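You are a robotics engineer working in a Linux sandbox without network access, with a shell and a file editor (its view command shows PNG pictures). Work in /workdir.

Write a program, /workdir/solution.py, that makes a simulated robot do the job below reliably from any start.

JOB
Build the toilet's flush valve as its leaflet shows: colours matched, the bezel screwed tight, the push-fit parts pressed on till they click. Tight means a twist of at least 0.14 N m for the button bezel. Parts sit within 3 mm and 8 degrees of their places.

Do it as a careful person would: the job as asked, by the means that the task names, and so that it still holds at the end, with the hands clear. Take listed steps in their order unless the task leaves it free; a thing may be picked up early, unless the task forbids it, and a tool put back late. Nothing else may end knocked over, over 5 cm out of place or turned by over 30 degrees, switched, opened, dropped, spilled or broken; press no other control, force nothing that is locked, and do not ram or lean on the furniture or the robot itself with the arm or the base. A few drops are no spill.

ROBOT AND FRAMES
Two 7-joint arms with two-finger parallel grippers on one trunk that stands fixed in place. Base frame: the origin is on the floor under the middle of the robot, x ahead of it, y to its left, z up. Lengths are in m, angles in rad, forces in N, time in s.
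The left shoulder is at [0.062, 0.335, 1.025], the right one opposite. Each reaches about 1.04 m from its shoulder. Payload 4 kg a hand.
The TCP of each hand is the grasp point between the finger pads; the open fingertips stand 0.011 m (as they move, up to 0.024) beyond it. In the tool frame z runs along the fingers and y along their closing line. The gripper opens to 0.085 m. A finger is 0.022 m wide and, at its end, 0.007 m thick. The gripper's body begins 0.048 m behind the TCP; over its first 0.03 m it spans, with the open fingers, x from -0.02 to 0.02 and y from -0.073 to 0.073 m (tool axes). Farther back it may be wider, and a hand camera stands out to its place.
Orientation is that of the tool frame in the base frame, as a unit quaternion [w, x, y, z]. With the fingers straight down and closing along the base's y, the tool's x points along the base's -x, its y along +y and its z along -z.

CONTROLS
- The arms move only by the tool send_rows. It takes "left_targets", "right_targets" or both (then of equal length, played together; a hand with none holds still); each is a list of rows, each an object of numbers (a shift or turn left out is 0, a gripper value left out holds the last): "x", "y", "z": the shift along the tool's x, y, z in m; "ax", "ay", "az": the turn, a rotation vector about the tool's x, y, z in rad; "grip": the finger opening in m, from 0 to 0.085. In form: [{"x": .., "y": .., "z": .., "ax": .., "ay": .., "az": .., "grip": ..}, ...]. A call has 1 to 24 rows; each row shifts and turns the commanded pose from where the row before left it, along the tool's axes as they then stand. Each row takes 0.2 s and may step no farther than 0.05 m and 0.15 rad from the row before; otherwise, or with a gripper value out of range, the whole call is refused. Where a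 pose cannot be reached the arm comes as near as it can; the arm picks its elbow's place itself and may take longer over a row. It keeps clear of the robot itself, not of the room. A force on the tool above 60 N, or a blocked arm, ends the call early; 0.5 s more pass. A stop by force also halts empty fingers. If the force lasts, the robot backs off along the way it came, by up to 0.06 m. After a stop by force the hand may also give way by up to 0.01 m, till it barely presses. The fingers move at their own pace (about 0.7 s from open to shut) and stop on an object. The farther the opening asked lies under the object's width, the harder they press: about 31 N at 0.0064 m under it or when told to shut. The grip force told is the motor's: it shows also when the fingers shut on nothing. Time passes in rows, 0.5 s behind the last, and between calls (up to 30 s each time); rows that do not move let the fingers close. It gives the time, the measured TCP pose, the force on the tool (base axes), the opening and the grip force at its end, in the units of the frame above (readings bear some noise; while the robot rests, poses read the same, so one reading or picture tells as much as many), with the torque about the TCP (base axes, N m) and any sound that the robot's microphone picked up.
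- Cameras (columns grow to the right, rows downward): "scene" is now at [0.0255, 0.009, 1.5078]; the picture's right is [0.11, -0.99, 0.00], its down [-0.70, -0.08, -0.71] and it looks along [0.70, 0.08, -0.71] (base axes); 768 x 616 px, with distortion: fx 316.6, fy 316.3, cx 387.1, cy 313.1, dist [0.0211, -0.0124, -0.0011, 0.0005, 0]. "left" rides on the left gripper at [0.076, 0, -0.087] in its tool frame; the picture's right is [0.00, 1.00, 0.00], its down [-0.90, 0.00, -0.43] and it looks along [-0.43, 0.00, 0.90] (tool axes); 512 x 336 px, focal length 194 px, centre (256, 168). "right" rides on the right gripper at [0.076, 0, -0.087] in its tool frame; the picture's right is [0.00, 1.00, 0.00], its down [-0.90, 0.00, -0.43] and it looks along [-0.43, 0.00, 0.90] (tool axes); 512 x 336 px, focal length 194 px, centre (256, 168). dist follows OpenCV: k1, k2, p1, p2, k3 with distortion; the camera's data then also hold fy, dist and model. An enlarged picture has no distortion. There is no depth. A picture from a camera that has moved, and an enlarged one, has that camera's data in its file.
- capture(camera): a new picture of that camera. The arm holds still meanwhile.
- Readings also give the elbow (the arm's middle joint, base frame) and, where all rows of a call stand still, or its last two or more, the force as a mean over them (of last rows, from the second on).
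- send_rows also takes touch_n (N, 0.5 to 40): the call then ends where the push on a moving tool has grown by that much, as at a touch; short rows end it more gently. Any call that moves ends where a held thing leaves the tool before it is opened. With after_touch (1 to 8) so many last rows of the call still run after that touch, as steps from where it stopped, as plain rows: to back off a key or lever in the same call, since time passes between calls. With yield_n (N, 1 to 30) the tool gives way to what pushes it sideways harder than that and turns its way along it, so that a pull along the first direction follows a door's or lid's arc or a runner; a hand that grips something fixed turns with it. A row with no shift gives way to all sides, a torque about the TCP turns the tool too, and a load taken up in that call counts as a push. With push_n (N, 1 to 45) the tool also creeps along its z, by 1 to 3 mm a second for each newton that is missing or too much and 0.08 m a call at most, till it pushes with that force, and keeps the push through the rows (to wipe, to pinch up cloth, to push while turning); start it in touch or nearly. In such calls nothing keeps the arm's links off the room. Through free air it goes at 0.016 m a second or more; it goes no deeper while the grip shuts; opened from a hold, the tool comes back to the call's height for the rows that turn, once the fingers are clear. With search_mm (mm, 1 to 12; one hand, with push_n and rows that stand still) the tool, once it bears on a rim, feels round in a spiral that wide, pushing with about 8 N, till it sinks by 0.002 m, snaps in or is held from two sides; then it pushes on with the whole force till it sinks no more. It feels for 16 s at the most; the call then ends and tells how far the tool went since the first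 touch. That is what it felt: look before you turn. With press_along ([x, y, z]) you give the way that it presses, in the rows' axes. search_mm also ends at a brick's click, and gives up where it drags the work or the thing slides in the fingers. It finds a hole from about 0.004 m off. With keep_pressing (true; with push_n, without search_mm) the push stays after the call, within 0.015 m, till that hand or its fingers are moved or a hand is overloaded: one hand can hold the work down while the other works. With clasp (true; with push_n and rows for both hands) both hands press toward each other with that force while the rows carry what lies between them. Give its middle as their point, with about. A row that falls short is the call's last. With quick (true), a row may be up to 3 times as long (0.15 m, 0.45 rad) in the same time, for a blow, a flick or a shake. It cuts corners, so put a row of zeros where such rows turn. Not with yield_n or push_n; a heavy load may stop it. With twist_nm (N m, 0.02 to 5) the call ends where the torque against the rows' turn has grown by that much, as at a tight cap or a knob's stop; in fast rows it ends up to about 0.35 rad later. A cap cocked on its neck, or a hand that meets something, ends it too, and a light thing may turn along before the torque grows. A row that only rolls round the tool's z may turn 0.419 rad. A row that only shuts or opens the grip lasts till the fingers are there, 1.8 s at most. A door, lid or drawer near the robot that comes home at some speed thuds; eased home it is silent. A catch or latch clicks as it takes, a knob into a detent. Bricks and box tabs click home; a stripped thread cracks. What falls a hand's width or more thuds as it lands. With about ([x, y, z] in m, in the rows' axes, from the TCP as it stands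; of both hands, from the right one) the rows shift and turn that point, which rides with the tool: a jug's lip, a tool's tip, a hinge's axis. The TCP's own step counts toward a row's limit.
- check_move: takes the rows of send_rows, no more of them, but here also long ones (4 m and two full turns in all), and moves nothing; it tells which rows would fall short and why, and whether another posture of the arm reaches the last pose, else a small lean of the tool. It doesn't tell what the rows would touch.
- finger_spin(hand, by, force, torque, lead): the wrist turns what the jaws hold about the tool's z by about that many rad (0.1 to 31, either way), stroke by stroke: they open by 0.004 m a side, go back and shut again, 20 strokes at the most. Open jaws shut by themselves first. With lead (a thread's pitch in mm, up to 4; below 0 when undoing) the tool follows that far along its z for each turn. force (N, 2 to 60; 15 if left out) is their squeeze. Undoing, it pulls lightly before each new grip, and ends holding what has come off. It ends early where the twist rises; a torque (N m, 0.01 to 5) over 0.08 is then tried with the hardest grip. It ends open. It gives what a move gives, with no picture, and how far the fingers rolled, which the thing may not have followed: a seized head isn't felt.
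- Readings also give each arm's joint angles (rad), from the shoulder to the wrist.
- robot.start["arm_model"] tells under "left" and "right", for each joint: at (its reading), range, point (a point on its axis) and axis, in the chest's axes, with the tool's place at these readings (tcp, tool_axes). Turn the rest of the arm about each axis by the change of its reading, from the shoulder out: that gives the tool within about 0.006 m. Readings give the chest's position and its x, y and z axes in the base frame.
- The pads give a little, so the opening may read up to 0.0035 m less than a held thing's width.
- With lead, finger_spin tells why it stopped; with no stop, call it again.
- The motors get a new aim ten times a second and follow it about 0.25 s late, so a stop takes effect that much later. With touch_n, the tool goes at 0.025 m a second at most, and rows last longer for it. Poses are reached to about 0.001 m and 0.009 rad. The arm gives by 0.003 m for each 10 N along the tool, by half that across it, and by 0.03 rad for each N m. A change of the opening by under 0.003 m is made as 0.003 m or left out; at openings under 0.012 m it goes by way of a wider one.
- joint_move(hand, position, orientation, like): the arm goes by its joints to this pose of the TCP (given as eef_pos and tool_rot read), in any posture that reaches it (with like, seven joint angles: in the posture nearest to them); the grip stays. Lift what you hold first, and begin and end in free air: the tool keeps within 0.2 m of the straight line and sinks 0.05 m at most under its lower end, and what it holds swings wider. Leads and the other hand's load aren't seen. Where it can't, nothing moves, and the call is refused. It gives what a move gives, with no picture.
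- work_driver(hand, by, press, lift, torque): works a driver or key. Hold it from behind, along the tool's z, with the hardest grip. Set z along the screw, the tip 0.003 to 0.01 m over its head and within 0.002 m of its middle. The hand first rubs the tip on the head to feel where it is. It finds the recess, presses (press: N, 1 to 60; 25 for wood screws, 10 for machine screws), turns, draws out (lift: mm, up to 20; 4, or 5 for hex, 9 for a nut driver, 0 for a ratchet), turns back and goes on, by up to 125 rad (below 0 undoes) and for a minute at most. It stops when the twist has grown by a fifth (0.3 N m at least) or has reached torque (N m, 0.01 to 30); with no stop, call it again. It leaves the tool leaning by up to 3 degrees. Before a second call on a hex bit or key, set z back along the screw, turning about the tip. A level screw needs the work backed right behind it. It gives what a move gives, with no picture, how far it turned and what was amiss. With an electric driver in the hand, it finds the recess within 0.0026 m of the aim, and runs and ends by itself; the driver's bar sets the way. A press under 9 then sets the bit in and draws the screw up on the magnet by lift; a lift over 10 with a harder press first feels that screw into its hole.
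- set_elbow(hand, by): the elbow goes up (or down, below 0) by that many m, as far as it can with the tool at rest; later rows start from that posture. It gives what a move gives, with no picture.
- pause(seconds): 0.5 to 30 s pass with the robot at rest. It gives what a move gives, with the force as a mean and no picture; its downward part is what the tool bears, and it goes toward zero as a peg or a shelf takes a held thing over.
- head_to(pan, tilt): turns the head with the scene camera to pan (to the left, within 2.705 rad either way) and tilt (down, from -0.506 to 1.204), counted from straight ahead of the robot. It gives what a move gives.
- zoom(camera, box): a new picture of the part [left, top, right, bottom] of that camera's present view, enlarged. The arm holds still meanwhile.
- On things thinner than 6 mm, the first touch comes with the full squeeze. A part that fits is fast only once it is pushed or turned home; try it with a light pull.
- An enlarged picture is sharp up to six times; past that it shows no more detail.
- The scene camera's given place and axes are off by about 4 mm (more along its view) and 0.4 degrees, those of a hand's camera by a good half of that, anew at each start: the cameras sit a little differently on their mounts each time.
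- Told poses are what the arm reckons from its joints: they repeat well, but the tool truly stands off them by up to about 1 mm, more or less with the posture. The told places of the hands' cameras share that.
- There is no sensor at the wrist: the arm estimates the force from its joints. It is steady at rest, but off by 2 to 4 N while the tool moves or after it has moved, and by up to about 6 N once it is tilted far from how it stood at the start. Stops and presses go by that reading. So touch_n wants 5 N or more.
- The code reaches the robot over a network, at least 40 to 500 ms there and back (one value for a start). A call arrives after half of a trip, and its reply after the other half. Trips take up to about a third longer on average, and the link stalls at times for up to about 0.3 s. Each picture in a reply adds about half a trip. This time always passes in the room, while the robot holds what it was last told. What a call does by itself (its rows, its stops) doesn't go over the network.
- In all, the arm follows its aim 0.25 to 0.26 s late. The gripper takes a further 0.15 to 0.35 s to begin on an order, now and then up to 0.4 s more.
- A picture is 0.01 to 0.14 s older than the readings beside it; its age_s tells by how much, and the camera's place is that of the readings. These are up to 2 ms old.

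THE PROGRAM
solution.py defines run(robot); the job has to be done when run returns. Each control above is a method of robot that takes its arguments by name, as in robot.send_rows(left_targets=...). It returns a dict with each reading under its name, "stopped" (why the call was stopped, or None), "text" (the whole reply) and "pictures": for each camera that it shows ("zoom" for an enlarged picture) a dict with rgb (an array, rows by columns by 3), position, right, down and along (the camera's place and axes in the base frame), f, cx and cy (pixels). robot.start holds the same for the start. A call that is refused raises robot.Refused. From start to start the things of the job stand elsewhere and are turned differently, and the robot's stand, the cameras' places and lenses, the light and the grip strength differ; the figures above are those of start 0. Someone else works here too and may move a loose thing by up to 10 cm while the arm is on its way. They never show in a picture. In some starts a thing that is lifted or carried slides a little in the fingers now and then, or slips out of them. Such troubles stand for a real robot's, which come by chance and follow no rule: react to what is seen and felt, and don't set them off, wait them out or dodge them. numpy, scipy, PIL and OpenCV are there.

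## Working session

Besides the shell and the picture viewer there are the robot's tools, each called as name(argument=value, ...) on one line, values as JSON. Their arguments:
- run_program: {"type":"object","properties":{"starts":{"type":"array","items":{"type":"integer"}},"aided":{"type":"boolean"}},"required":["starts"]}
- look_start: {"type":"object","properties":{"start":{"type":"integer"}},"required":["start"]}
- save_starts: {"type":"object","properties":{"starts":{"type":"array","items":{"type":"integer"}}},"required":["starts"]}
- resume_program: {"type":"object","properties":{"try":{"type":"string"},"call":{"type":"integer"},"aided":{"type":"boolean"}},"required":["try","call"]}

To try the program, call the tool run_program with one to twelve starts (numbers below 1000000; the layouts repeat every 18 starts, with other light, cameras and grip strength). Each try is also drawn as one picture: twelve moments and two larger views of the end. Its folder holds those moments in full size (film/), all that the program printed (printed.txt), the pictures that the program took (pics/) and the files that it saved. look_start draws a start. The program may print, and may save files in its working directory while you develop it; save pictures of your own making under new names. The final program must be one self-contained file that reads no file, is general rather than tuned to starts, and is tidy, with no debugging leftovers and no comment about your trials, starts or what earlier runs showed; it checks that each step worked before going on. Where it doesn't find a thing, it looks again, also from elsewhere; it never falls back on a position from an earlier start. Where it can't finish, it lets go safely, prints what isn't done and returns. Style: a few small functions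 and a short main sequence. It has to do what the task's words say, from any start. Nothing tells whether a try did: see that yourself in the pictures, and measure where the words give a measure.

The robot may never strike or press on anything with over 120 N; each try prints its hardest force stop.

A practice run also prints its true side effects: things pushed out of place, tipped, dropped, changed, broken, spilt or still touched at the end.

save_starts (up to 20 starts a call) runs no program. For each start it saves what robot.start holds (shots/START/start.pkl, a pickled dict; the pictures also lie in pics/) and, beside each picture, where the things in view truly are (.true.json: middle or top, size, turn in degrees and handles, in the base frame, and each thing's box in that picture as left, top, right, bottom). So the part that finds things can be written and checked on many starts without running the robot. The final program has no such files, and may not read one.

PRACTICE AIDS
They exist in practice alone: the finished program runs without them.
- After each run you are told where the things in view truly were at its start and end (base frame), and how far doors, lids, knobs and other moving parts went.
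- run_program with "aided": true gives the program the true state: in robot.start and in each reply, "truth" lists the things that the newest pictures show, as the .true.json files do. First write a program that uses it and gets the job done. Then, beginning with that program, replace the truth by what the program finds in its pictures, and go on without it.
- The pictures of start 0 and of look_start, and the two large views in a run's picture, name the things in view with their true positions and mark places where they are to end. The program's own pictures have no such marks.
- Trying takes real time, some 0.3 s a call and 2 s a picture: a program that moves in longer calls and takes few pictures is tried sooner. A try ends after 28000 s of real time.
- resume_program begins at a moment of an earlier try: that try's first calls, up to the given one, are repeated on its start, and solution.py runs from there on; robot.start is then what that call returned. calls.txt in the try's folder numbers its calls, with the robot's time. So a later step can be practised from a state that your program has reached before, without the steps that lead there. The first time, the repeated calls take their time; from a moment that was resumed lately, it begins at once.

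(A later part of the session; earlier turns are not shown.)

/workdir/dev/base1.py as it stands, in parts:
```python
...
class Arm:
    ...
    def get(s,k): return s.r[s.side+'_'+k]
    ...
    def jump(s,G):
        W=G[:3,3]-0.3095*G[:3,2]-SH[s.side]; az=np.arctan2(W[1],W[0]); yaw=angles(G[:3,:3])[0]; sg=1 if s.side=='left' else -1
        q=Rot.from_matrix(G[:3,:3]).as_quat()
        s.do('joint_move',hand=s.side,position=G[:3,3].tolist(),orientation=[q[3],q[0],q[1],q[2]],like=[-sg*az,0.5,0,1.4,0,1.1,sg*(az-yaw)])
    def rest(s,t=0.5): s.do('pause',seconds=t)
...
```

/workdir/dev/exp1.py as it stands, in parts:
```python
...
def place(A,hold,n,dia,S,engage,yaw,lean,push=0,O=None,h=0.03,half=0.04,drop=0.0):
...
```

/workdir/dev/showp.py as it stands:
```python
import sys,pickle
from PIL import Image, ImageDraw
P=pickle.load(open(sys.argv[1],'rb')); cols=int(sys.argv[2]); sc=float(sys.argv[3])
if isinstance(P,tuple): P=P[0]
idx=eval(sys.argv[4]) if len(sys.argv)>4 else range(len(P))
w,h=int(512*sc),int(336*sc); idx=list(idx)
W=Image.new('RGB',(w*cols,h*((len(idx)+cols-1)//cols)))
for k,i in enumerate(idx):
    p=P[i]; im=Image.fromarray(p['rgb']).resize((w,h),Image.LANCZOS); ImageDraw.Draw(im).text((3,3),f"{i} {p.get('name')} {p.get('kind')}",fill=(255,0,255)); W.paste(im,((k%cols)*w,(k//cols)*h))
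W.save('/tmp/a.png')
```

run_program(starts=[24,30,34,35], aided=true)

```text
start 24: the program ran to its end; ended at 91 s after 58 calls; force stops 0; side effects: none; picture: runs/021_start24/film.png
truly, at the start (base frame, m): flush valve outlet middle [0.658, 0.195, 0.876], turned 16.0 degrees; seal washer middle [0.637, 0.382, 0.843], turned -90.0 degrees; lift piston middle [0.719, 0.47, 0.873], turned -20.0 degrees; blue float middle [0.698, -0.189, 0.854], turned 163.0 degrees; blue push rod middle [0.594, -0.132, 0.852], turned 132.0 degrees; green float middle [0.695, -0.033, 0.843], turned -99.0 degrees; green push rod middle [0.696, -0.314, 0.852], turned 92.0 degrees; valve cage middle [0.738, 0.552, 0.882], turned -90.0 degrees; valve head middle [0.636, 0.552, 0.849], turned -90.0 degrees; button bezel middle [0.637, 0.467, 0.841], turned -90.0 degrees; overflow tube middle [0.722, 0.356, 0.846], turned 92.0 degrees; overflow funnel middle [0.724, -0.098, 0.85], turned -90.0 degrees; float stop middle [0.67, -0.084, 0.838], turned 95.0 degrees; float stop middle [0.596, -0.035, 0.834], turned 88.0 degrees; large flush button middle [0.667, -0.277, 0.842], turned -127.0 degrees; small flush button middle [0.578, -0.2, 0.842], turned -79.0 degrees
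truly, at the end (base frame, m): flush valve outlet middle [0.658, 0.195, 0.876], turned 16.0 degrees; seal washer middle [0.637, 0.382, 0.843], turned -90.0 degrees; lift piston middle [0.719, 0.47, 0.873], turned -20.0 degrees; blue float middle [0.698, -0.189, 0.854], turned 163.0 degrees; blue push rod middle [0.594, -0.132, 0.852], turned 132.0 degrees; green float middle [0.695, -0.033, 0.843], turned -99.0 degrees; green push rod middle [0.696, -0.314, 0.852], turned 92.0 degrees; valve cage middle [0.738, 0.552, 0.882], turned -90.0 degrees; valve head middle [0.636, 0.552, 0.849], turned -90.0 degrees; button bezel middle [0.637, 0.467, 0.841], turned -90.0 degrees; overflow tube middle [0.722, 0.356, 0.846], turned 92.0 degrees; overflow funnel middle [0.724, -0.098, 0.85], turned -90.0 degrees; float stop middle [0.67, -0.084, 0.838], turned 95.0 degrees; float stop middle [0.596, -0.035, 0.834], turned 88.0 degrees; large flush button middle [0.667, -0.277, 0.842], turned -127.0 degrees; small flush button middle [0.578, -0.2, 0.842], turned -79.0 degrees

start 30: the program ran to its end; ended at 95 s after 58 calls; force stops 0; side effects: none; picture: runs/021_start30/film.png
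truly, at the start (base frame, m): flush valve outlet middle [0.515, -0.033, 0.876], turned -129.0 degrees; seal washer middle [0.478, 0.187, 0.843], turned -91.0 degrees; lift piston middle [0.566, 0.248, 0.873], turned -42.0 degrees; blue float middle [0.574, -0.386, 0.854], turned -90.0 degrees; blue push rod middle [0.524, -0.397, 0.852], turned 40.0 degrees; green float middle [0.518, -0.24, 0.843], turned 100.0 degrees; green push rod middle [0.448, -0.415, 0.852], turned -109.0 degrees; valve cage middle [0.582, 0.356, 0.882], turned -91.0 degrees; valve head middle [0.48, 0.357, 0.849], turned -91.0 degrees; button bezel middle [0.479, 0.272, 0.841], turned -91.0 degrees; overflow tube middle [0.58, 0.186, 0.879], turned -91.0 degrees; overflow funnel middle [0.463, -0.23, 0.846], turned 86.0 degrees; float stop middle [0.526, -0.354, 0.838], turned -57.0 degrees; float stop middle [0.46, -0.367, 0.838], turned -39.0 degrees; large flush button middle [0.523, -0.507, 0.842], turned 0.0 degrees; small flush button middle [0.457, -0.502, 0.842], turned 165.0 degrees
truly, at the end (base frame, m): flush valve outlet middle [0.515, -0.033, 0.876], turned -129.0 degrees; seal washer middle [0.478, 0.187, 0.843], turned -91.0 degrees; lift piston middle [0.566, 0.248, 0.873], turned -42.0 degrees; blue float middle [0.574, -0.386, 0.854], turned -90.0 degrees; blue push rod middle [0.524, -0.397, 0.852], turned 40.0 degrees; green float middle [0.518, -0.24, 0.843], turned 100.0 degrees; green push rod middle [0.448, -0.415, 0.852], turned -109.0 degrees; valve cage middle [0.582, 0.356, 0.882], turned -91.0 degrees; valve head middle [0.48, 0.357, 0.849], turned -91.0 degrees; button bezel middle [0.479, 0.272, 0.841], turned -91.0 degrees; overflow tube middle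 [0.58, 0.186, 0.879], turned -91.0 degrees; overflow funnel middle [0.463, -0.23, 0.846], turned 86.0 degrees; float stop middle [0.526, -0.354, 0.838], turned -57.0 degrees; float stop middle [0.46, -0.367, 0.838], turned -39.0 degrees; large flush button middle [0.523, -0.507, 0.842], turned 0.0 degrees; small flush button middle [0.457, -0.502, 0.842], turned 165.0 degrees

start 34: the program ran to its end; ended at 85 s after 58 calls; force stops 0; side effects: none; picture: runs/021_start34/film.png
truly, at the start (base frame, m): flush valve outlet middle [0.554, -0.055, 0.876], turned -123.0 degrees; seal washer middle [0.51, 0.15, 0.843], turned -89.0 degrees; lift piston middle [0.574, 0.221, 0.873], turned -165.0 degrees; blue float middle [0.572, -0.377, 0.854], turned -11.0 degrees; blue push rod middle [0.502, -0.509, 0.852], turned 94.0 degrees; green float middle [0.542, -0.31, 0.847], turned -3.0 degrees; green push rod middle [0.55, -0.503, 0.852], turned -71.0 degrees; valve cage middle [0.604, 0.139, 0.882], turned -29.0 degrees; valve head middle [0.524, 0.331, 0.849], turned -70.0 degrees; button bezel middle [0.508, 0.235, 0.841], turned -89.0 degrees; overflow tube middle [0.639, 0.211, 0.879], turned -128.0 degrees; overflow funnel middle [0.63, -0.331, 0.85], turned -99.0 degrees; float stop middle [0.57, -0.234, 0.834], turned -119.0 degrees; float stop middle [0.499, -0.379, 0.838], turned -99.0 degrees; large flush button middle [0.536, -0.421, 0.842], turned -4.0 degrees; small flush button middle [0.575, -0.428, 0.842], turned 155.0 degrees
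truly, at the end (base frame, m): flush valve outlet middle [0.554, -0.055, 0.876], turned -123.0 degrees; seal washer middle [0.51, 0.15, 0.843], turned -89.0 degrees; lift piston middle [0.574, 0.221, 0.873], turned -165.0 degrees; blue float middle [0.572, -0.377, 0.854], turned -11.0 degrees; blue push rod middle [0.502, -0.509, 0.852], turned 94.0 degrees; green float middle [0.542, -0.31, 0.847], turned -3.0 degrees; green push rod middle [0.55, -0.503, 0.852], turned -71.0 degrees; valve cage middle [0.604, 0.139, 0.882], turned -29.0 degrees; valve head middle [0.524, 0.331, 0.849], turned -70.0 degrees; button bezel middle [0.508, 0.235, 0.841], turned -89.0 degrees; overflow tube middle [0.639, 0.211, 0.879], turned -128.0 degrees; overflow funnel middle [0.63, -0.331, 0.85], turned -99.0 degrees; float stop middle [0.57, -0.234, 0.834], turned -119.0 degrees; float stop middle [0.499, -0.379, 0.838], turned -99.0 degrees; large flush button middle [0.536, -0.421, 0.842], turned -4.0 degrees; small flush button middle [0.575, -0.428, 0.842], turned 155.0 degrees

start 35: the program ran to its end; ended at 85 s after 58 calls; force stops 0; side effects: none; picture: runs/021_start35/film.png
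truly, at the start (base frame, m): flush valve outlet middle [0.704, 0.047, 0.876], turned 99.0 degrees; seal washer middle [0.612, 0.272, 0.843], turned -84.0 degrees; lift piston middle [0.706, 0.367, 0.873], turned -84.0 degrees; blue float middle [0.716, -0.241, 0.854], turned 84.0 degrees; blue push rod middle [0.593, -0.372, 0.852], turned -144.0 degrees; green float middle [0.602, -0.278, 0.847], turned -28.0 degrees; green push rod middle [0.644, -0.375, 0.852], turned 52.0 degrees; valve cage middle [0.677, 0.46, 0.86], turned 67.0 degrees; valve head middle [0.596, 0.441, 0.849], turned -84.0 degrees; button bezel middle [0.621, 0.355, 0.841], turned 171.0 degrees; overflow tube middle [0.737, 0.32, 0.879], turned -163.0 degrees; overflow funnel middle [0.716, -0.134, 0.846], turned 36.0 degrees; float stop middle [0.657, -0.267, 0.838], turned 136.0 degrees; float stop middle [0.607, -0.177, 0.838], turned -125.0 degrees; large flush button middle [0.691, -0.376, 0.842], turned 7.0 degrees; small flush button middle [0.642, -0.409, 0.842], turned -11.0 degrees
truly, at the end (base frame, m): flush valve outlet middle [0.704, 0.047, 0.876], turned 99.0 degrees; seal washer middle [0.612, 0.272, 0.843], turned -84.0 degrees; lift piston middle [0.706, 0.367, 0.873], turned -84.0 degrees; blue float middle [0.716, -0.241, 0.854], turned 84.0 degrees; blue push rod middle [0.593, -0.372, 0.852], turned -144.0 degrees; green float middle [0.602, -0.278, 0.847], turned -28.0 degrees; green push rod middle [0.644, -0.375, 0.852], turned 52.0 degrees; valve cage middle [0.677, 0.46, 0.86], turned 67.0 degrees; valve head middle [0.596, 0.441, 0.849], turned -84.0 degrees; button bezel middle [0.621, 0.355, 0.841], turned 171.0 degrees; overflow tube middle [0.737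, 0.32, 0.879], turned -163.0 degrees; overflow funnel middle [0.716, -0.134, 0.846], turned 36.0 degrees; float stop middle [0.657, -0.267, 0.838], turned 136.0 degrees; float stop middle [0.607, -0.177, 0.838], turned -125.0 degrees; large flush button middle [0.691, -0.376, 0.842], turned 7.0 degrees; small flush button middle [0.642, -0.409, 0.842], turned -11.0 degrees
```

```bash
cd /workdir; python - <<'EOF'
import pickle
P=[]
for d,idx in (('020_start15',(10,8,22,24)),('021_start24',(5,3,13,12)),('021_start30',(0,3,10,12)),('021_start34',(0,4,10,12)),('021_start35',(5,3,13,12))):
    Q=pickle.load(open(f'runs/{d}/pics.pkl','rb'))[0]; P+=[dict(Q[i],name=d) for i in idx]
pickle.dump(P,open('/tmp/x.pkl','wb'))
EOF
python dev/showp.py /tmp/x.pkl 4 0.9
```

```text
(no output)
```

View /tmp/a.png

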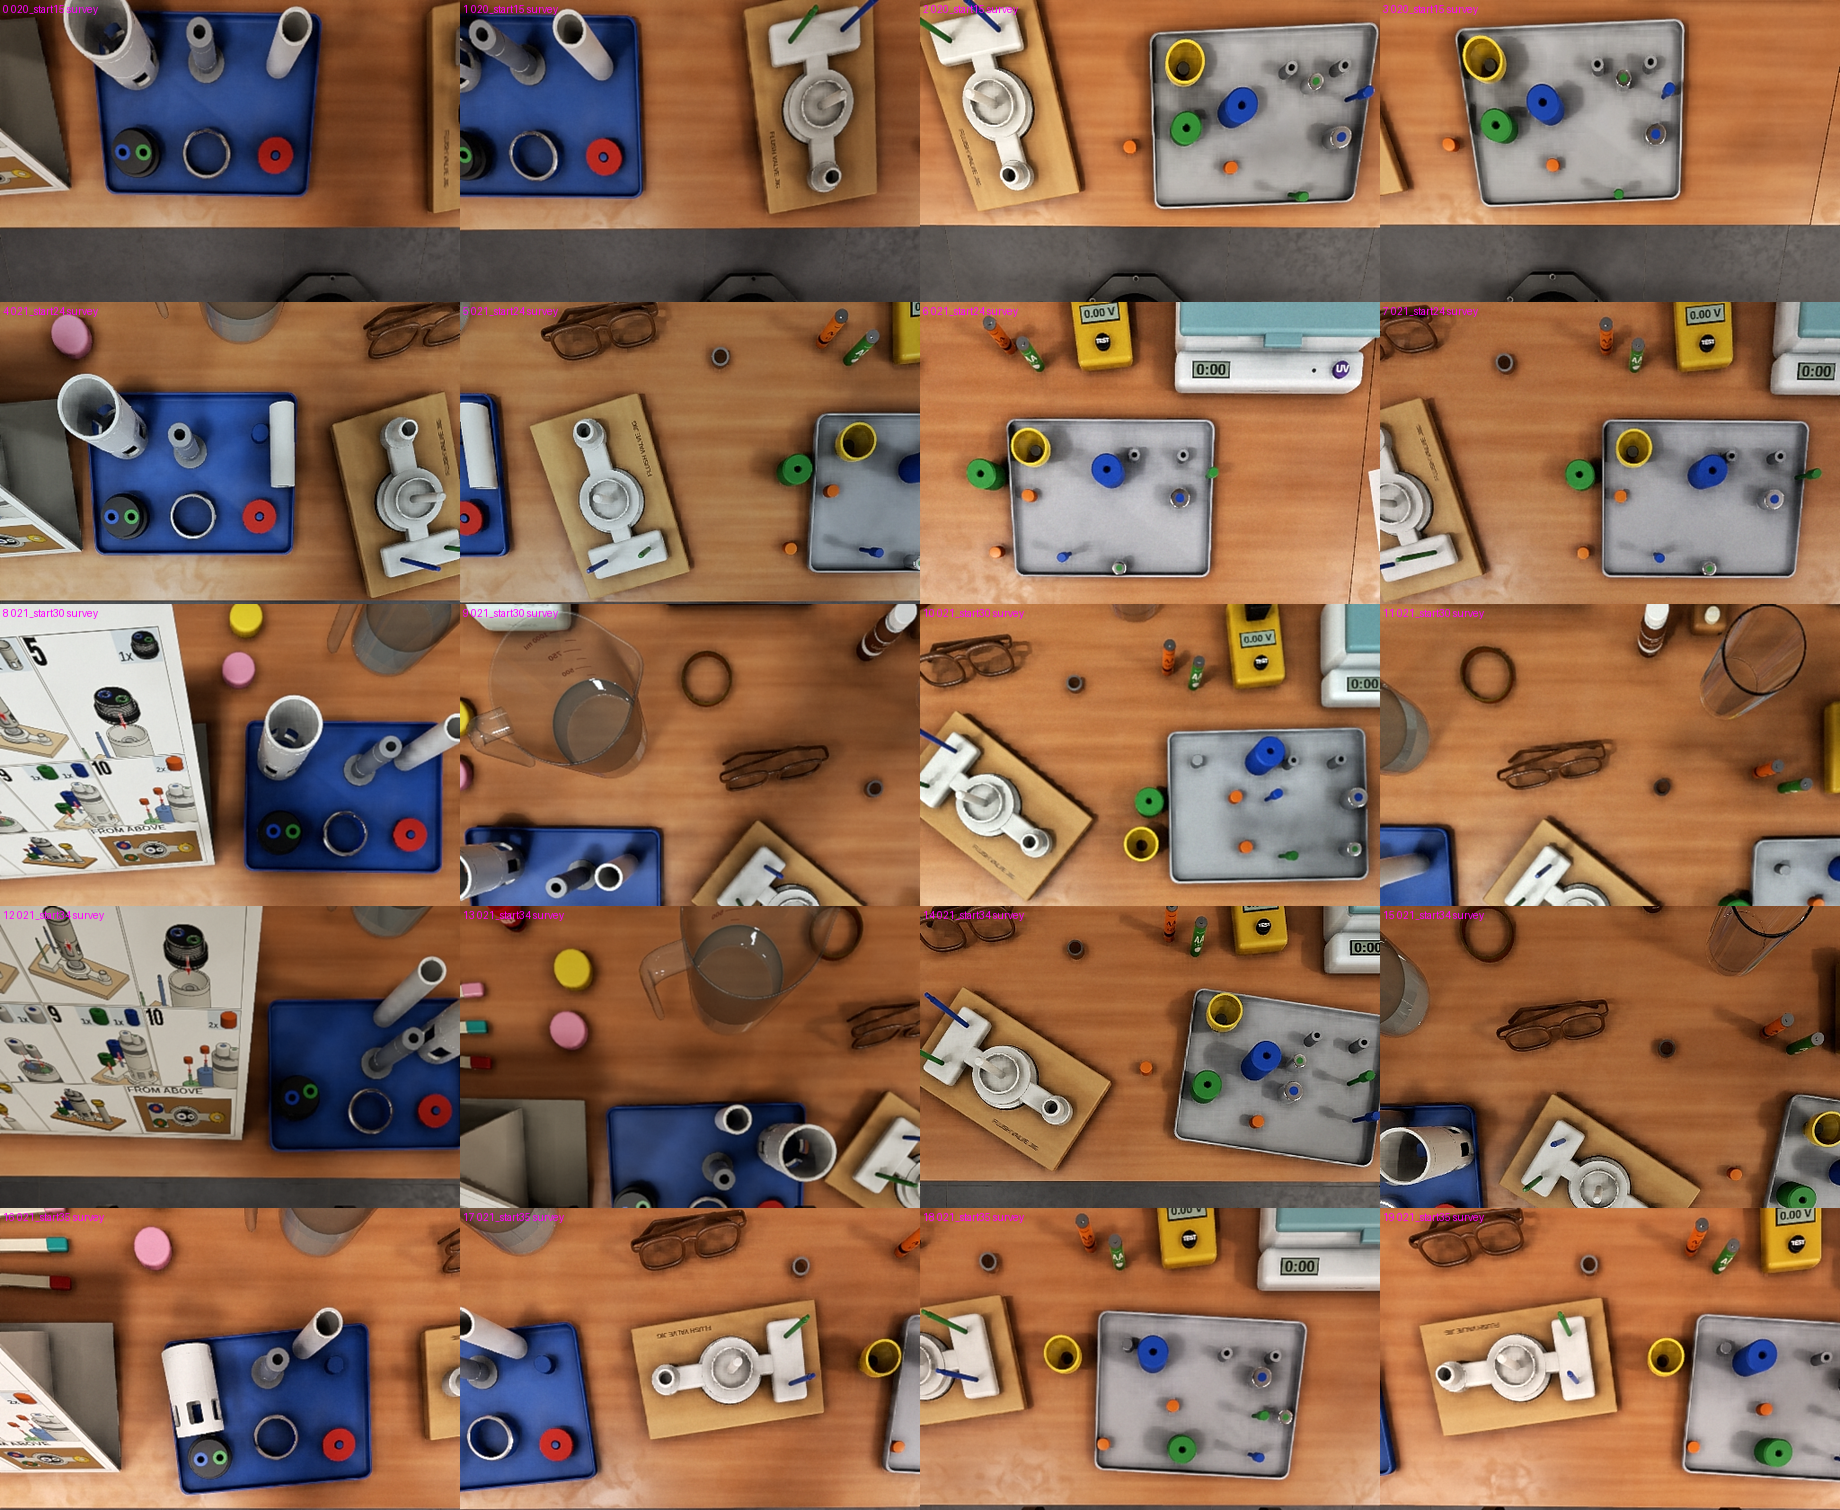

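```bash
cd /workdir; cat > dev/p/00_head.py <<'EOF'
"""Builds the toilet's flush valve on its jig, in the order of the leaflet.

Every part is a turned shape. It is found by matching its edges in the hand cameras' pictures,
taken with a grip that is planned clear of its surroundings, lined up on the jig by eye, pressed
home by force and then looked at again. Lengths are in m, except in the shape tables (mm).
"""
import itertools
from dataclasses import dataclass

import cv2
import numpy as np
from scipy.spatial import ConvexHull, cKDTree
from scipy.spatial.transform import Rotation

MM = 0.001
UP = np.array([0.0, 0.0, 1.0])


# ------------------------------------------------------------------------------------ geometry

def frame(place=(0, 0, 0), axes=np.eye(3)):
    pose = np.eye(4)
    pose[:3, :3], pose[:3, 3] = axes, place
    return pose


def turn(vector):
    return Rotation.from_rotvec(vector).as_matrix()


def carry(pose, points):
    return np.asarray(points) @ pose[:3, :3].T + pose[:3, 3]


def local(pose, points):
    return (np.asarray(points) - pose[:3, 3]) @ pose[:3, :3]


def shifted(pose, by):
    return frame(pose[:3, 3] + by, pose[:3, :3])


def turned(pose, vector, about):
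    return frame(about - turn(vector) @ about, turn(vector)) @ pose


def unit(vectors):
    return vectors / (np.linalg.norm(vectors, axis=-1, keepdims=True) + 1e-12)


def wrap(angle):
    return (angle + np.pi) % (2 * np.pi) - np.pi


def heading(vector):
    return np.arctan2(vector[..., 1], vector[..., 0])


def tilt(pose):
    return np.arccos(np.clip(pose[2, 2], -1, 1))


def aim(yaw, lean, roll=0.0):
    """Tool axes: fingers down, camera side toward yaw, then leant so that the camera side rises."""
    return turn([0, 0, yaw]) @ turn([roll, 0, 0]) @ turn([0, -lean, 0]) @ np.diag([1.0, -1, -1])


def aim_angles(axes):
    yaw, roll, pitch = Rotation.from_matrix(axes @ np.diag([1.0, -1, -1])).as_euler("ZXY")
    return np.array([yaw, -pitch, roll])
EOF
cat > dev/p/10_shapes.py <<'EOF'


# -------------------------------------------------------------------------------------- shapes

def ring(radius, height, angles):
    return np.stack(np.broadcast_arrays(radius * np.cos(angles), radius * np.sin(angles), height), -1)


def round_angles(radius, gap, least=12):
    return np.linspace(0, 2 * np.pi, max(least, int(2 * np.pi * radius / gap)), endpoint=False)


class Turned:
    """A body of revolution; its profile runs anticlockwise in (radius, height)."""

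    def __init__(self, colour, profile, at=(0, 0, 0)):
        self.colour = colour
        self.start = np.reshape(profile, (-1, 2)) * MM
        self.run = np.roll(self.start, -1, 0) - self.start
        self.normal = unit(self.run[:, ::-1] * [1, -1])
        self.at = np.array(at) * MM

    def edges(self, eye):
        """Points on its rims and silhouettes, with the edge's direction and the way out."""
        eye, found = eye - self.at, []
        for (r, z), run, normal, before in zip(self.start, self.run, self.normal, np.roll(self.normal, 1, 0)):
            if r > 0 and normal @ before < 0.95:
                angles = round_angles(r, 3.5 * MM, 20)
                found.append((ring(r, z, angles), ring(1, 0, angles + np.pi / 2),
                              ring(*unit(normal + before), angles)))
            if normal[0] > 0.3 and run[1] > 3 * MM:
                swing = (r + normal[1] / normal[0] * (z - eye[2])) / (np.hypot(*eye[:2]) + 1e-9)
                count = int(run[1] / (3 * MM))
                share = (np.arange(count) + 0.5) / count
                for side in (-1, 1) if abs(swing) < 1 else ():
                    angles = np.full(count, heading(eye) + side * np.arccos(swing))
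                    found.append((ring(r + share * run[0], z + share * run[1], angles),
                                  ring(*unit(run), angles), ring(*normal, angles)))
        points, along, out = map(np.concatenate, zip(*found))
        return points + self.at, along, out

    def skin(self, gap):
        """Points all over its surface, with the way out."""
        found = []
        for start, run, normal in zip(self.start, self.run, self.normal):
            count = int(np.linalg.norm(run) / gap) + 1
            for r, z in start + np.outer(np.arange(count) + 0.5, run) / count:
                if r > 0:
                    angles = round_angles(r, gap, 6)
                    found.append((ring(r, z, angles), ring(*normal, angles)))
        points, out = map(np.concatenate, zip(*found))
        return points + self.at, out

    def hides(self, points, eye):
        x, y, z = (points - self.at).T[:, :, None]
        ray = (eye - points).T[:, :, None]
        (r, height), (widen, rise) = self.start.T, self.run.T
        t0, t1 = (height - z) / (ray[2] + 1e-9), rise / (ray[2] + 1e-9)
        x, y = x + t0 * ray[0], y + t0 * ray[1]
        a = t1 ** 2 * (ray[0] ** 2 + ray[1] ** 2) - widen ** 2 + 1e-18
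        b = t1 * (x * ray[0] + y * ray[1]) - r * widen
        square = b * b - a * (x * x + y * y - r * r)
        share = (-b + np.sqrt(np.abs(square)) * np.array([-1, 1])[:, None, None]) / a
        return ((square > 0) & (share >= 0) & (share <= 1) & (t0 + share * t1 > 0)).any((0, 2))


class Block:
    """A box between two corners. It hides things and is in the way, but gives no edges."""

    def __init__(self, colour, low, high):
        self.colour, self.low, self.high = colour, np.array(low) * MM, np.array(high) * MM

    def edges(self, eye):
        return np.zeros((3, 0, 3))

    def skin(self, gap):
        x, y = (np.linspace(a, b, int((b - a) / gap) + 2) for a, b in zip(self.low[:2], self.high))
        points = np.array(list(itertools.product(x, y, self.high[2:])))
        return points, np.tile(UP, (len(points), 1))

    def hides(self, points, eye):
        ray = eye - points + 1e-12
        one, other = (self.low - points) / ray, (self.high - points) / ray
        enter, leave = np.minimum(one, other).max(1), np.maximum(one, other).min(1)
        return (enter < leave) & (leave > 0) & (enter < 0.9)


@dataclass
class Thing:
    """Shapes at a pose."""
    shapes: list
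    pose: np.ndarray

    def at(self, pose):
        return Thing(self.shapes, pose)

    def hides(self, points, eye):
        points, eye = local(self.pose, points), local(self.pose, eye)
        return np.any([shape.hides(points, eye) for shape in self.shapes], 0)

    def shows(self, points, out, eye, screens):
        points = points + 0.3 * MM * out
        return ~np.any([thing.hides(points, eye) for thing in (self, *screens)], 0)

    def edges(self, eye, screens=()):
        found = [shape.edges(local(self.pose, eye)) for shape in self.shapes]
        points, along, out = (np.concatenate(each) @ self.pose[:3, :3].T for each in zip(*found))
        points += self.pose[:3, 3]
        seen = self.shows(points, out, eye, screens)
        return points[seen], along[seen]

    def patches(self, eye, gap, screens=()):
        """Visible surface points that face the eye, by colour."""
        found = {}
        for shape in self.shapes:
            if shape.colour:
                points, out = shape.skin(gap)
                points, out = carry(self.pose, points), out @ self.pose[:3, :3].T
                facing = np.sum(out * unit(eye - points), 1) > 0.35
                points, out = points[facing], out[facing]
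                found.setdefault(shape.colour, []).append(points[self.shows(points, out, eye, screens)])
        return {colour: np.concatenate(each) for colour, each in found.items() if sum(map(len, each))}

    def cloud(self, gap=4 * MM):
        return carry(self.pose, np.concatenate([shape.skin(gap)[0] for shape in self.shapes]))
EOF
cat > dev/p/15_tables.py <<'EOF'


def dot(colour, inner, outer, at):
    return Turned(colour, [inner, 0, outer, 0, outer, 0.01, inner, 0.01], at)


def guide_rod(colour, y):
    return Turned(colour, [0, 30, 3, 30, 3, 88, 2.3, 88, 2.3, 97, 0, 97], (-70, y, 0))


def push_rod(colour):
    return [Turned(colour, [0, 0, 2.2, 0, 2.8, 0.8, 2.8, 28, 6, 28, 6, 39, 5, 40, 0, 40])]


def button(colour, r, mark):
    return [Turned(None, [0, 12, 6.3, 12, 6.3, 0, r, 0, r, 19, r - 1, 20, 0, 20]), dot(colour, 0, mark, (0, 0, 20))]


def float_body(colour, h):
    return [Turned(colour, [3.8, 1.2, 5, 0, 16, 0, 17.5, 1.5, 17.5, h - 1.5, 16, h, 5, h, 3.8, h - 1.2])]


JIG = [Turned("white", [0, 14, 40, 14, 40, 22, 36, 22, 36, 30, 24.7, 30, 24.7, 36.5, 23, 36.5, 23, 30, 5, 30,
                        5, 78.5, 3.5, 80, 0, 80]),
       Turned("white", [7.7, 14, 18, 14, 18, 30, 11, 30, 11, 46, 7.7, 46], (80, 0, 0)),
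       guide_rod("blue", 28), guide_rod("green", -28),
       Block("white", (-88, -46, 14), (-52, 46, 30)), Block("white", (-52, -12, 14), (64, 12, 26)),
       Block("tan", (-115, -70, 0), (115, 70, 14))]
SHAPES = {
    "washer": [Turned("red", [5.5, 0, 21, 0, 21, 5, 5.5, 5])],
    "piston": [Turned("grey", [5.5, 0, 20.5, 0, 20.5, 4, 11, 4, 11, 82, 5.5, 82])],
    "cage": [Turned("white", [25.5, 0, 28.5, 0, 28.5, 100, 25.5, 100])],
    "head": [Turned("black", [0, 0, 25, 0, 25, 8, 28.5, 8, 28.5, 20, 24.5, 20, 24.5, 34, 0, 34]),
             dot("blue", 4, 7.5, (-11, 0, 34)), dot("green", 4, 7.5, (12.5, 0, 34))],
    "bezel": [Turned(None, [25, 0, 28.5, 0, 28.5, 17, 27.5, 18, 25, 18])],
    "blue rod": push_rod("blue"), "green rod": push_rod("green"),
    "large button": button("blue", 12.5, 5.6), "small button": button("green", 9, 4.1),
    "blue float": float_body("blue", 44), "green float": float_body("green", 30),
    "stop": [Turned("orange", [0, 9, 2.6, 9, 2.6, 0, 8, 0, 8, 12, 7, 13, 0, 13])],
    "tube": [Turned("white", [11.3, 0, 14, 0, 14, 95, 11.3, 95])],
    "funnel": [Turned("yellow", [8, 0, 11, 0, 11, 10, 14, 10, 20.5, 26, 20.5, 36, 18, 36, 18, 26, 8, 12])],
}
EOF
cat > dev/p/20_views.py <<'EOF'


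# ------------------------------------------------------------------------------------ pictures

HUES = {"red": (358, 16, 0.5), "orange": (25, 10, 0.78), "tan": (34, 9, 0.35), "yellow": (49, 10, 0.6),
        "green": (122, 40, 0.35), "blue": (222, 22, 0.45)}


def ramp(value, low, high):
    return np.clip((value - low) / (high - low), 0, 1)


class View:
    """A hand camera's picture. Its mount is the camera's offset from its told place."""

    def __init__(self, picture, mount, hand):
        axes = Rotation.from_matrix(np.transpose([picture[k] for k in ("right", "down", "along")]))
        self.told, self.mount, self.hand = frame(picture["position"], axes.as_matrix()), mount, hand
        self.lens = np.array([[picture["f"], 0, picture["cx"] - 0.5], [0, picture["f"], picture["cy"] - 0.5],
                              [0, 0, 1]])
        rgb = cv2.GaussianBlur(picture["rgb"].astype(np.float32) / 255, (0, 0), 0.7)
        self.image, self.hsv = np.sqrt(rgb + 0.01), cv2.cvtColor(rgb + 0.01, cv2.COLOR_RGB2HSV)
        self.size = np.array(rgb.shape[1::-1])

    @property
    def pose(self):
        return self.told @ self.mount

    @property
    def eye(self):
        return self.pose[:3, 3]

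    def pixels(self, points):
        points = local(self.pose, points) @ self.lens.T
        return (points[..., :2] / np.maximum(points[..., 2:], 1e-3)).astype(np.float32)

    def holds(self, points, margin=3):
        pixels = self.pixels(points)
        return ((pixels > margin) & (pixels < self.size - margin)).all(-1)

    def sample(self, image, points):
        return cv2.remap(image, self.pixels(points), None, cv2.INTER_LINEAR, borderMode=cv2.BORDER_REPLICATE)

    def colour(self, name):
        """How much each pixel looks like that colour, from 0 to 1."""
        hue, saturation, value = cv2.split(self.hsv)
        if name == "black":
            return ramp(value, 0.42, 0.25) * ramp(saturation * value, 0.14, 0.07)
        if name in ("white", "grey"):
            return ramp(saturation, 0.45, 0.3) * ramp(value, *((0.15, 0.4) if name == "white" else (0.05, 0.15)))
        middle, width, least = HUES[name]
        off = np.abs((hue - middle + 180) % 360 - 180)
        return ramp(off, width * 1.3, width * 0.7) * ramp(saturation, least - 0.1, least + 0.05)

    def match(self, thing, reach, screens=()):
        """For each visible edge point: the way across the edge, how far off the picture has it, how clearly."""
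        points, along = thing.edges(self.eye, (self.hand, *screens))
        across = np.cross(along, unit(points - self.eye))
        keep = self.holds(points) & (np.linalg.norm(across, axis=1) > 0.15)
        points, across = points[keep], unit(across[keep])
        if not len(points):
            return points, across, np.zeros(0), np.zeros(0)
        pixel = local(self.pose, points)[:, 2] / self.lens[0, 0]
        along = np.cross(across, unit(points - self.eye))
        width = max(reach / pixel.mean(), 1.2)
        steps = np.arange(-np.ceil(2 * width) - 3, np.ceil(2 * width) + 4) / 2
        lines = points[:, None] + steps[:, None] * (across * pixel[:, None])[:, None]
        shades = sum(self.sample(self.image, lines + (k * along * pixel[:, None])[:, None]) for k in (-2, 0, 2)) / 3
        slope = np.linalg.norm(shades[:, 2:] - shades[:, :-2], axis=2)
        left, peak, right = slope[:, :-2], slope[:, 1:-1], slope[:, 2:]
        offsets = steps[2:-2] + np.clip((right - left) / (4 * (2 * peak - left - right) + 1e-9), -0.25, 0.25)
        clear = ((peak >= left) & (peak >= right)) * peak ** 2 / (peak ** 2 + 0.02 ** 2)
        clear *= np.exp(-(offsets / width) ** 2)
        best = np.arange(len(points)), clear.argmax(1)
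        return points, across, offsets[best] * pixel, clear[best]


def fit(thing, views, slack, reaches=(3, 2, 1.3, 0.8, 0.5, 0.4), axes=np.eye(3), screens=()):
    """Moves a thing onto its edges in the views; slack is how far it may shift and turn along the axes."""
    moved, guess, middle = np.zeros(6), thing.pose, thing.cloud(8 * MM).mean(0)
    for reach in np.array(reaches) * MM:
        matches = [view.match(thing, reach, screens) for view in views]
        points, across, offsets, clear = map(np.concatenate, zip(*matches))
        lever = np.cross(points - middle - axes @ moved[:3], across)
        rows = np.hstack([across @ axes, lever @ axes]) * slack
        step = robust_step(rows, offsets, clear, reach, moved / slack)
        moved += step * slack
        thing = thing.at(shifted(turned(guess, axes @ moved[3:], middle), axes @ moved[:3]))
    return thing


def robust_step(rows, offsets, clear, reach, moved):
    """Least squares that discounts stray matches and holds each unknown near zero."""
    step = np.zeros(rows.shape[1])
    for _ in range(3):
        weights = clear / (reach ** 2 + (2 * (offsets - rows @ step)) ** 2)
        step = np.linalg.solve((rows.T * weights) @ rows + np.eye(len(step)), (rows.T * weights) @ offsets - moved)
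    return step


def likeness(thing, views, screens=()):
    """How well the views bear a thing out, from 0 to 1: by its edges and by each of its colours."""
    clear = np.concatenate([view.match(thing, 0.4 * MM, screens)[3] for view in views])
    colours = {}
    for view in views:
        for name, points in thing.patches(view.eye, 5 * MM, (view.hand, *screens)).items():
            points = points[view.holds(points)]
            if len(points):
                colours.setdefault(name, []).extend(view.sample(view.colour(name), points[None])[0])
    return clear.sum() / (len(clear) + 10) * np.prod([ramp(np.mean(each), -0.1, 0.7) for each in colours.values()])
EOF
cat > dev/p/30_hand.py <<'EOF'


# ------------------------------------------------------------------------------------ the hand

def fingertip(opening):
    """How far the fingertips stand beyond the TCP."""
    return np.sqrt(0.0568 ** 2 - (opening / 2 - 0.00544) ** 2) - 0.032


def hand_blocks(opening):
    """The hand at that opening, in the tool frame."""
    y, z = opening / 2 / MM, fingertip(opening) / MM
    middle = (y + 25 + 62) / 2
    finger = [((-11, y, z - 38), (11, y + 7.5, z)), ((-8, y + 7, z - 44), (8, y + 13.5, z - 6)),
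              ((-14, y, z - 52), (14, y + 20, z - 36)), ((-14, y + 15, z - 60), (14, max(y + 33, middle - 6), z - 41)),
              ((-14, y + 19, z - 76), (14, max(y + 31, middle + 7), z - 56)), ((-14, 30, z - 103), (14, 70, z - 74)),
              ((-19, min(y + 1, y / 2 + 8), z - 70), (19, y + 13, z - 52))]
    mirrored = [((x0, -y1, z0), (x1, -y0, z1)) for (x0, y0, z0), (x1, y1, z1) in finger]
    body = [((-19, -32, -102), (19, 32, -48)), ((-38, -24, -200), (38, 24, -100)), ((-26, -38, -200), (26, 38, -100)),
            ((-53, -18, -121), (-30, 18, -81)), ((60, -14, -120), (100, 14, -90)), ((30, -47, -167), (81, 47, -135)),
            ((-45, -45, -360), (45, 45, -200))]
    return [Block(None, *corners) for corners in finger + mirrored + body]
EOF
cat > dev/lib.py <<'EOF'
import glob,pickle,sys,time
exec(''.join(open(f).read() for f in sorted(glob.glob('/workdir/dev/p/*.py'))))
NAMES={'washer':'seal washer','piston':'lift piston','cage':'valve cage','head':'valve head','bezel':'button bezel','blue rod':'blue push rod','green rod':'green push rod','large button':'large flush button','small button':'small flush button','blue float':'blue float','green float':'green float','stop':'float stop','tube':'overflow tube','funnel':'overflow funnel'}
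def mkview(p,mount=None):
    v=View(p,np.eye(4) if mount is None else mount,Thing(hand_blocks(p.get('width',0.085)),p['tool'])); v.rgb=p['rgb']; return v
def draw(v,things,sc=2,screens=(),gamma=0.7,crop=None):
    im=cv2.resize((255*(v.rgb/255.)**gamma).astype(np.uint8),None,fx=sc,fy=sc,interpolation=cv2.INTER_CUBIC)
    for t in things:
        P,_=t.edges(v.eye,(v.hand,*screens))
        if len(P):
            for u in (v.pixels(P)+0.5)*sc-0.5:
                if np.abs(u).max()<1e4: cv2.circle(im,tuple((u*16).round().astype(int)),int(16*1.1),(255,0,255),-1,cv2.LINE_AA,4)
    if crop is not None:
        c=((v.pixels(things[0].cloud().mean(0))+.5)*sc); im=cv2.getRectSubPix(im,crop,(float(c[0]),float(c[1])))
    return im
def sheet(ims,cols,out='/tmp/a.png'):
    h=max(i.shape[0] for i in ims); w=max(i.shape[1] for i in ims); W=np.zeros((h*((len(ims)+cols-1)//cols),w*cols,3),np.uint8)
    for k,i in enumerate(ims): W[k//cols*h:k//cols*h+i.shape[0],k%cols*w:k%cols*w+i.shape[1]]=i
    cv2.imwrite(out,W[...,::-1])
def label(im,s): cv2.putText(im,s,(3,14),0,0.45,(0,255,255),1,cv2.LINE_AA); return im
EOF
cat > /tmp/t.py <<'EOF'
exec(open('/workdir/dev/lib.py').read())
P,T=pickle.load(open('runs/006_start8/pics.pkl','rb'))
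print([(i,p['name']) for i,p in enumerate(P)][11::2], list(T)[:20])
ims=[]
for k,i in zip(sys.argv[1::2],map(int,sys.argv[2::2])):
    t=[t for t in T.values() if t['name']==NAMES[k]]; V=[mkview(P[j]) for j in (i,i+1)]
    t=min(t,key=lambda t:np.linalg.norm(V[0].pixels(np.array(t['centre']))-[256,168]))
    th=Thing(SHAPES[k],frame([*t['centre'][:2],t['foot_top_z'][0]],turn([0,0,np.radians(t['yaw'])])))
    for v in V:
        t0=time.time(); f=fit(th,[v],np.array([.005,.005,.003,.004,.004,.2 if k=='head' else 1e-6]),reaches=(4,3,2,2,1.3,1,.8,.5,.4,.3)); 
        print(k,((f.pose[:3,3]-th.pose[:3,3])*1000).round(1),round(likeness(f,[v]),2),round(time.time()-t0,2)); ims.append(draw(v,[f],1.9,crop=(640,640)))
sheet(ims,3)
EOF
python /tmp/t.py washer 11 piston 13 tube 15 cage 17 head 19 bezel 21
```

```text
[(11, 'seal washer'), (13, 'lift piston'), (15, 'overflow tube'), (17, 'valve cage'), (19, 'valve head'), (21, 'button bezel'), (23, 'blue float'), (25, 'green float'), (27, 'float stop'), (29, 'overflow funnel'), (31, 'large flush button'), (33, 'small flush button'), (35, 'green push rod'), (37, 'blue push rod')] ['flush valve outlet', 'seal washer', 'lift piston', 'blue float', 'blue push rod', 'green float', 'green push rod', 'valve cage', 'valve head', 'button bezel', 'overflow tube', 'overflow funnel', 'float stop', 'large flush button', 'small flush button']Traceback (most recent call last):
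  File "/tmp/t.py", line 10, in <module>
    t0=time.time(); f=fit(th,[v],np.array([.005,.005,.003,.004,.004,.2 if k=='head' else 1e-6]),reaches=(4,3,2,2,1.3,1,.8,.5,.4,.3));
                      ~~~^^^^^^^^^^^^^^^^^^^^^^^^^^^^^^^^^^^^^^^^^^^^^^^^^^^^^^^^^^^^^^^^^^^^^^^^^^^^^^^^^^^^^^^^^^^^^^^^^^^^^^^^^^^
  File "<string>", line 319, in fit
  File "<string>", line 294, in match
  File "<string>", line 179, in edges
  File "<string>", line 173, in shows
  File "<string>", line 168, in hides
  File "<string>", line 36, in local
TypeError: tuple indices must be integers or slices, not tuple
```

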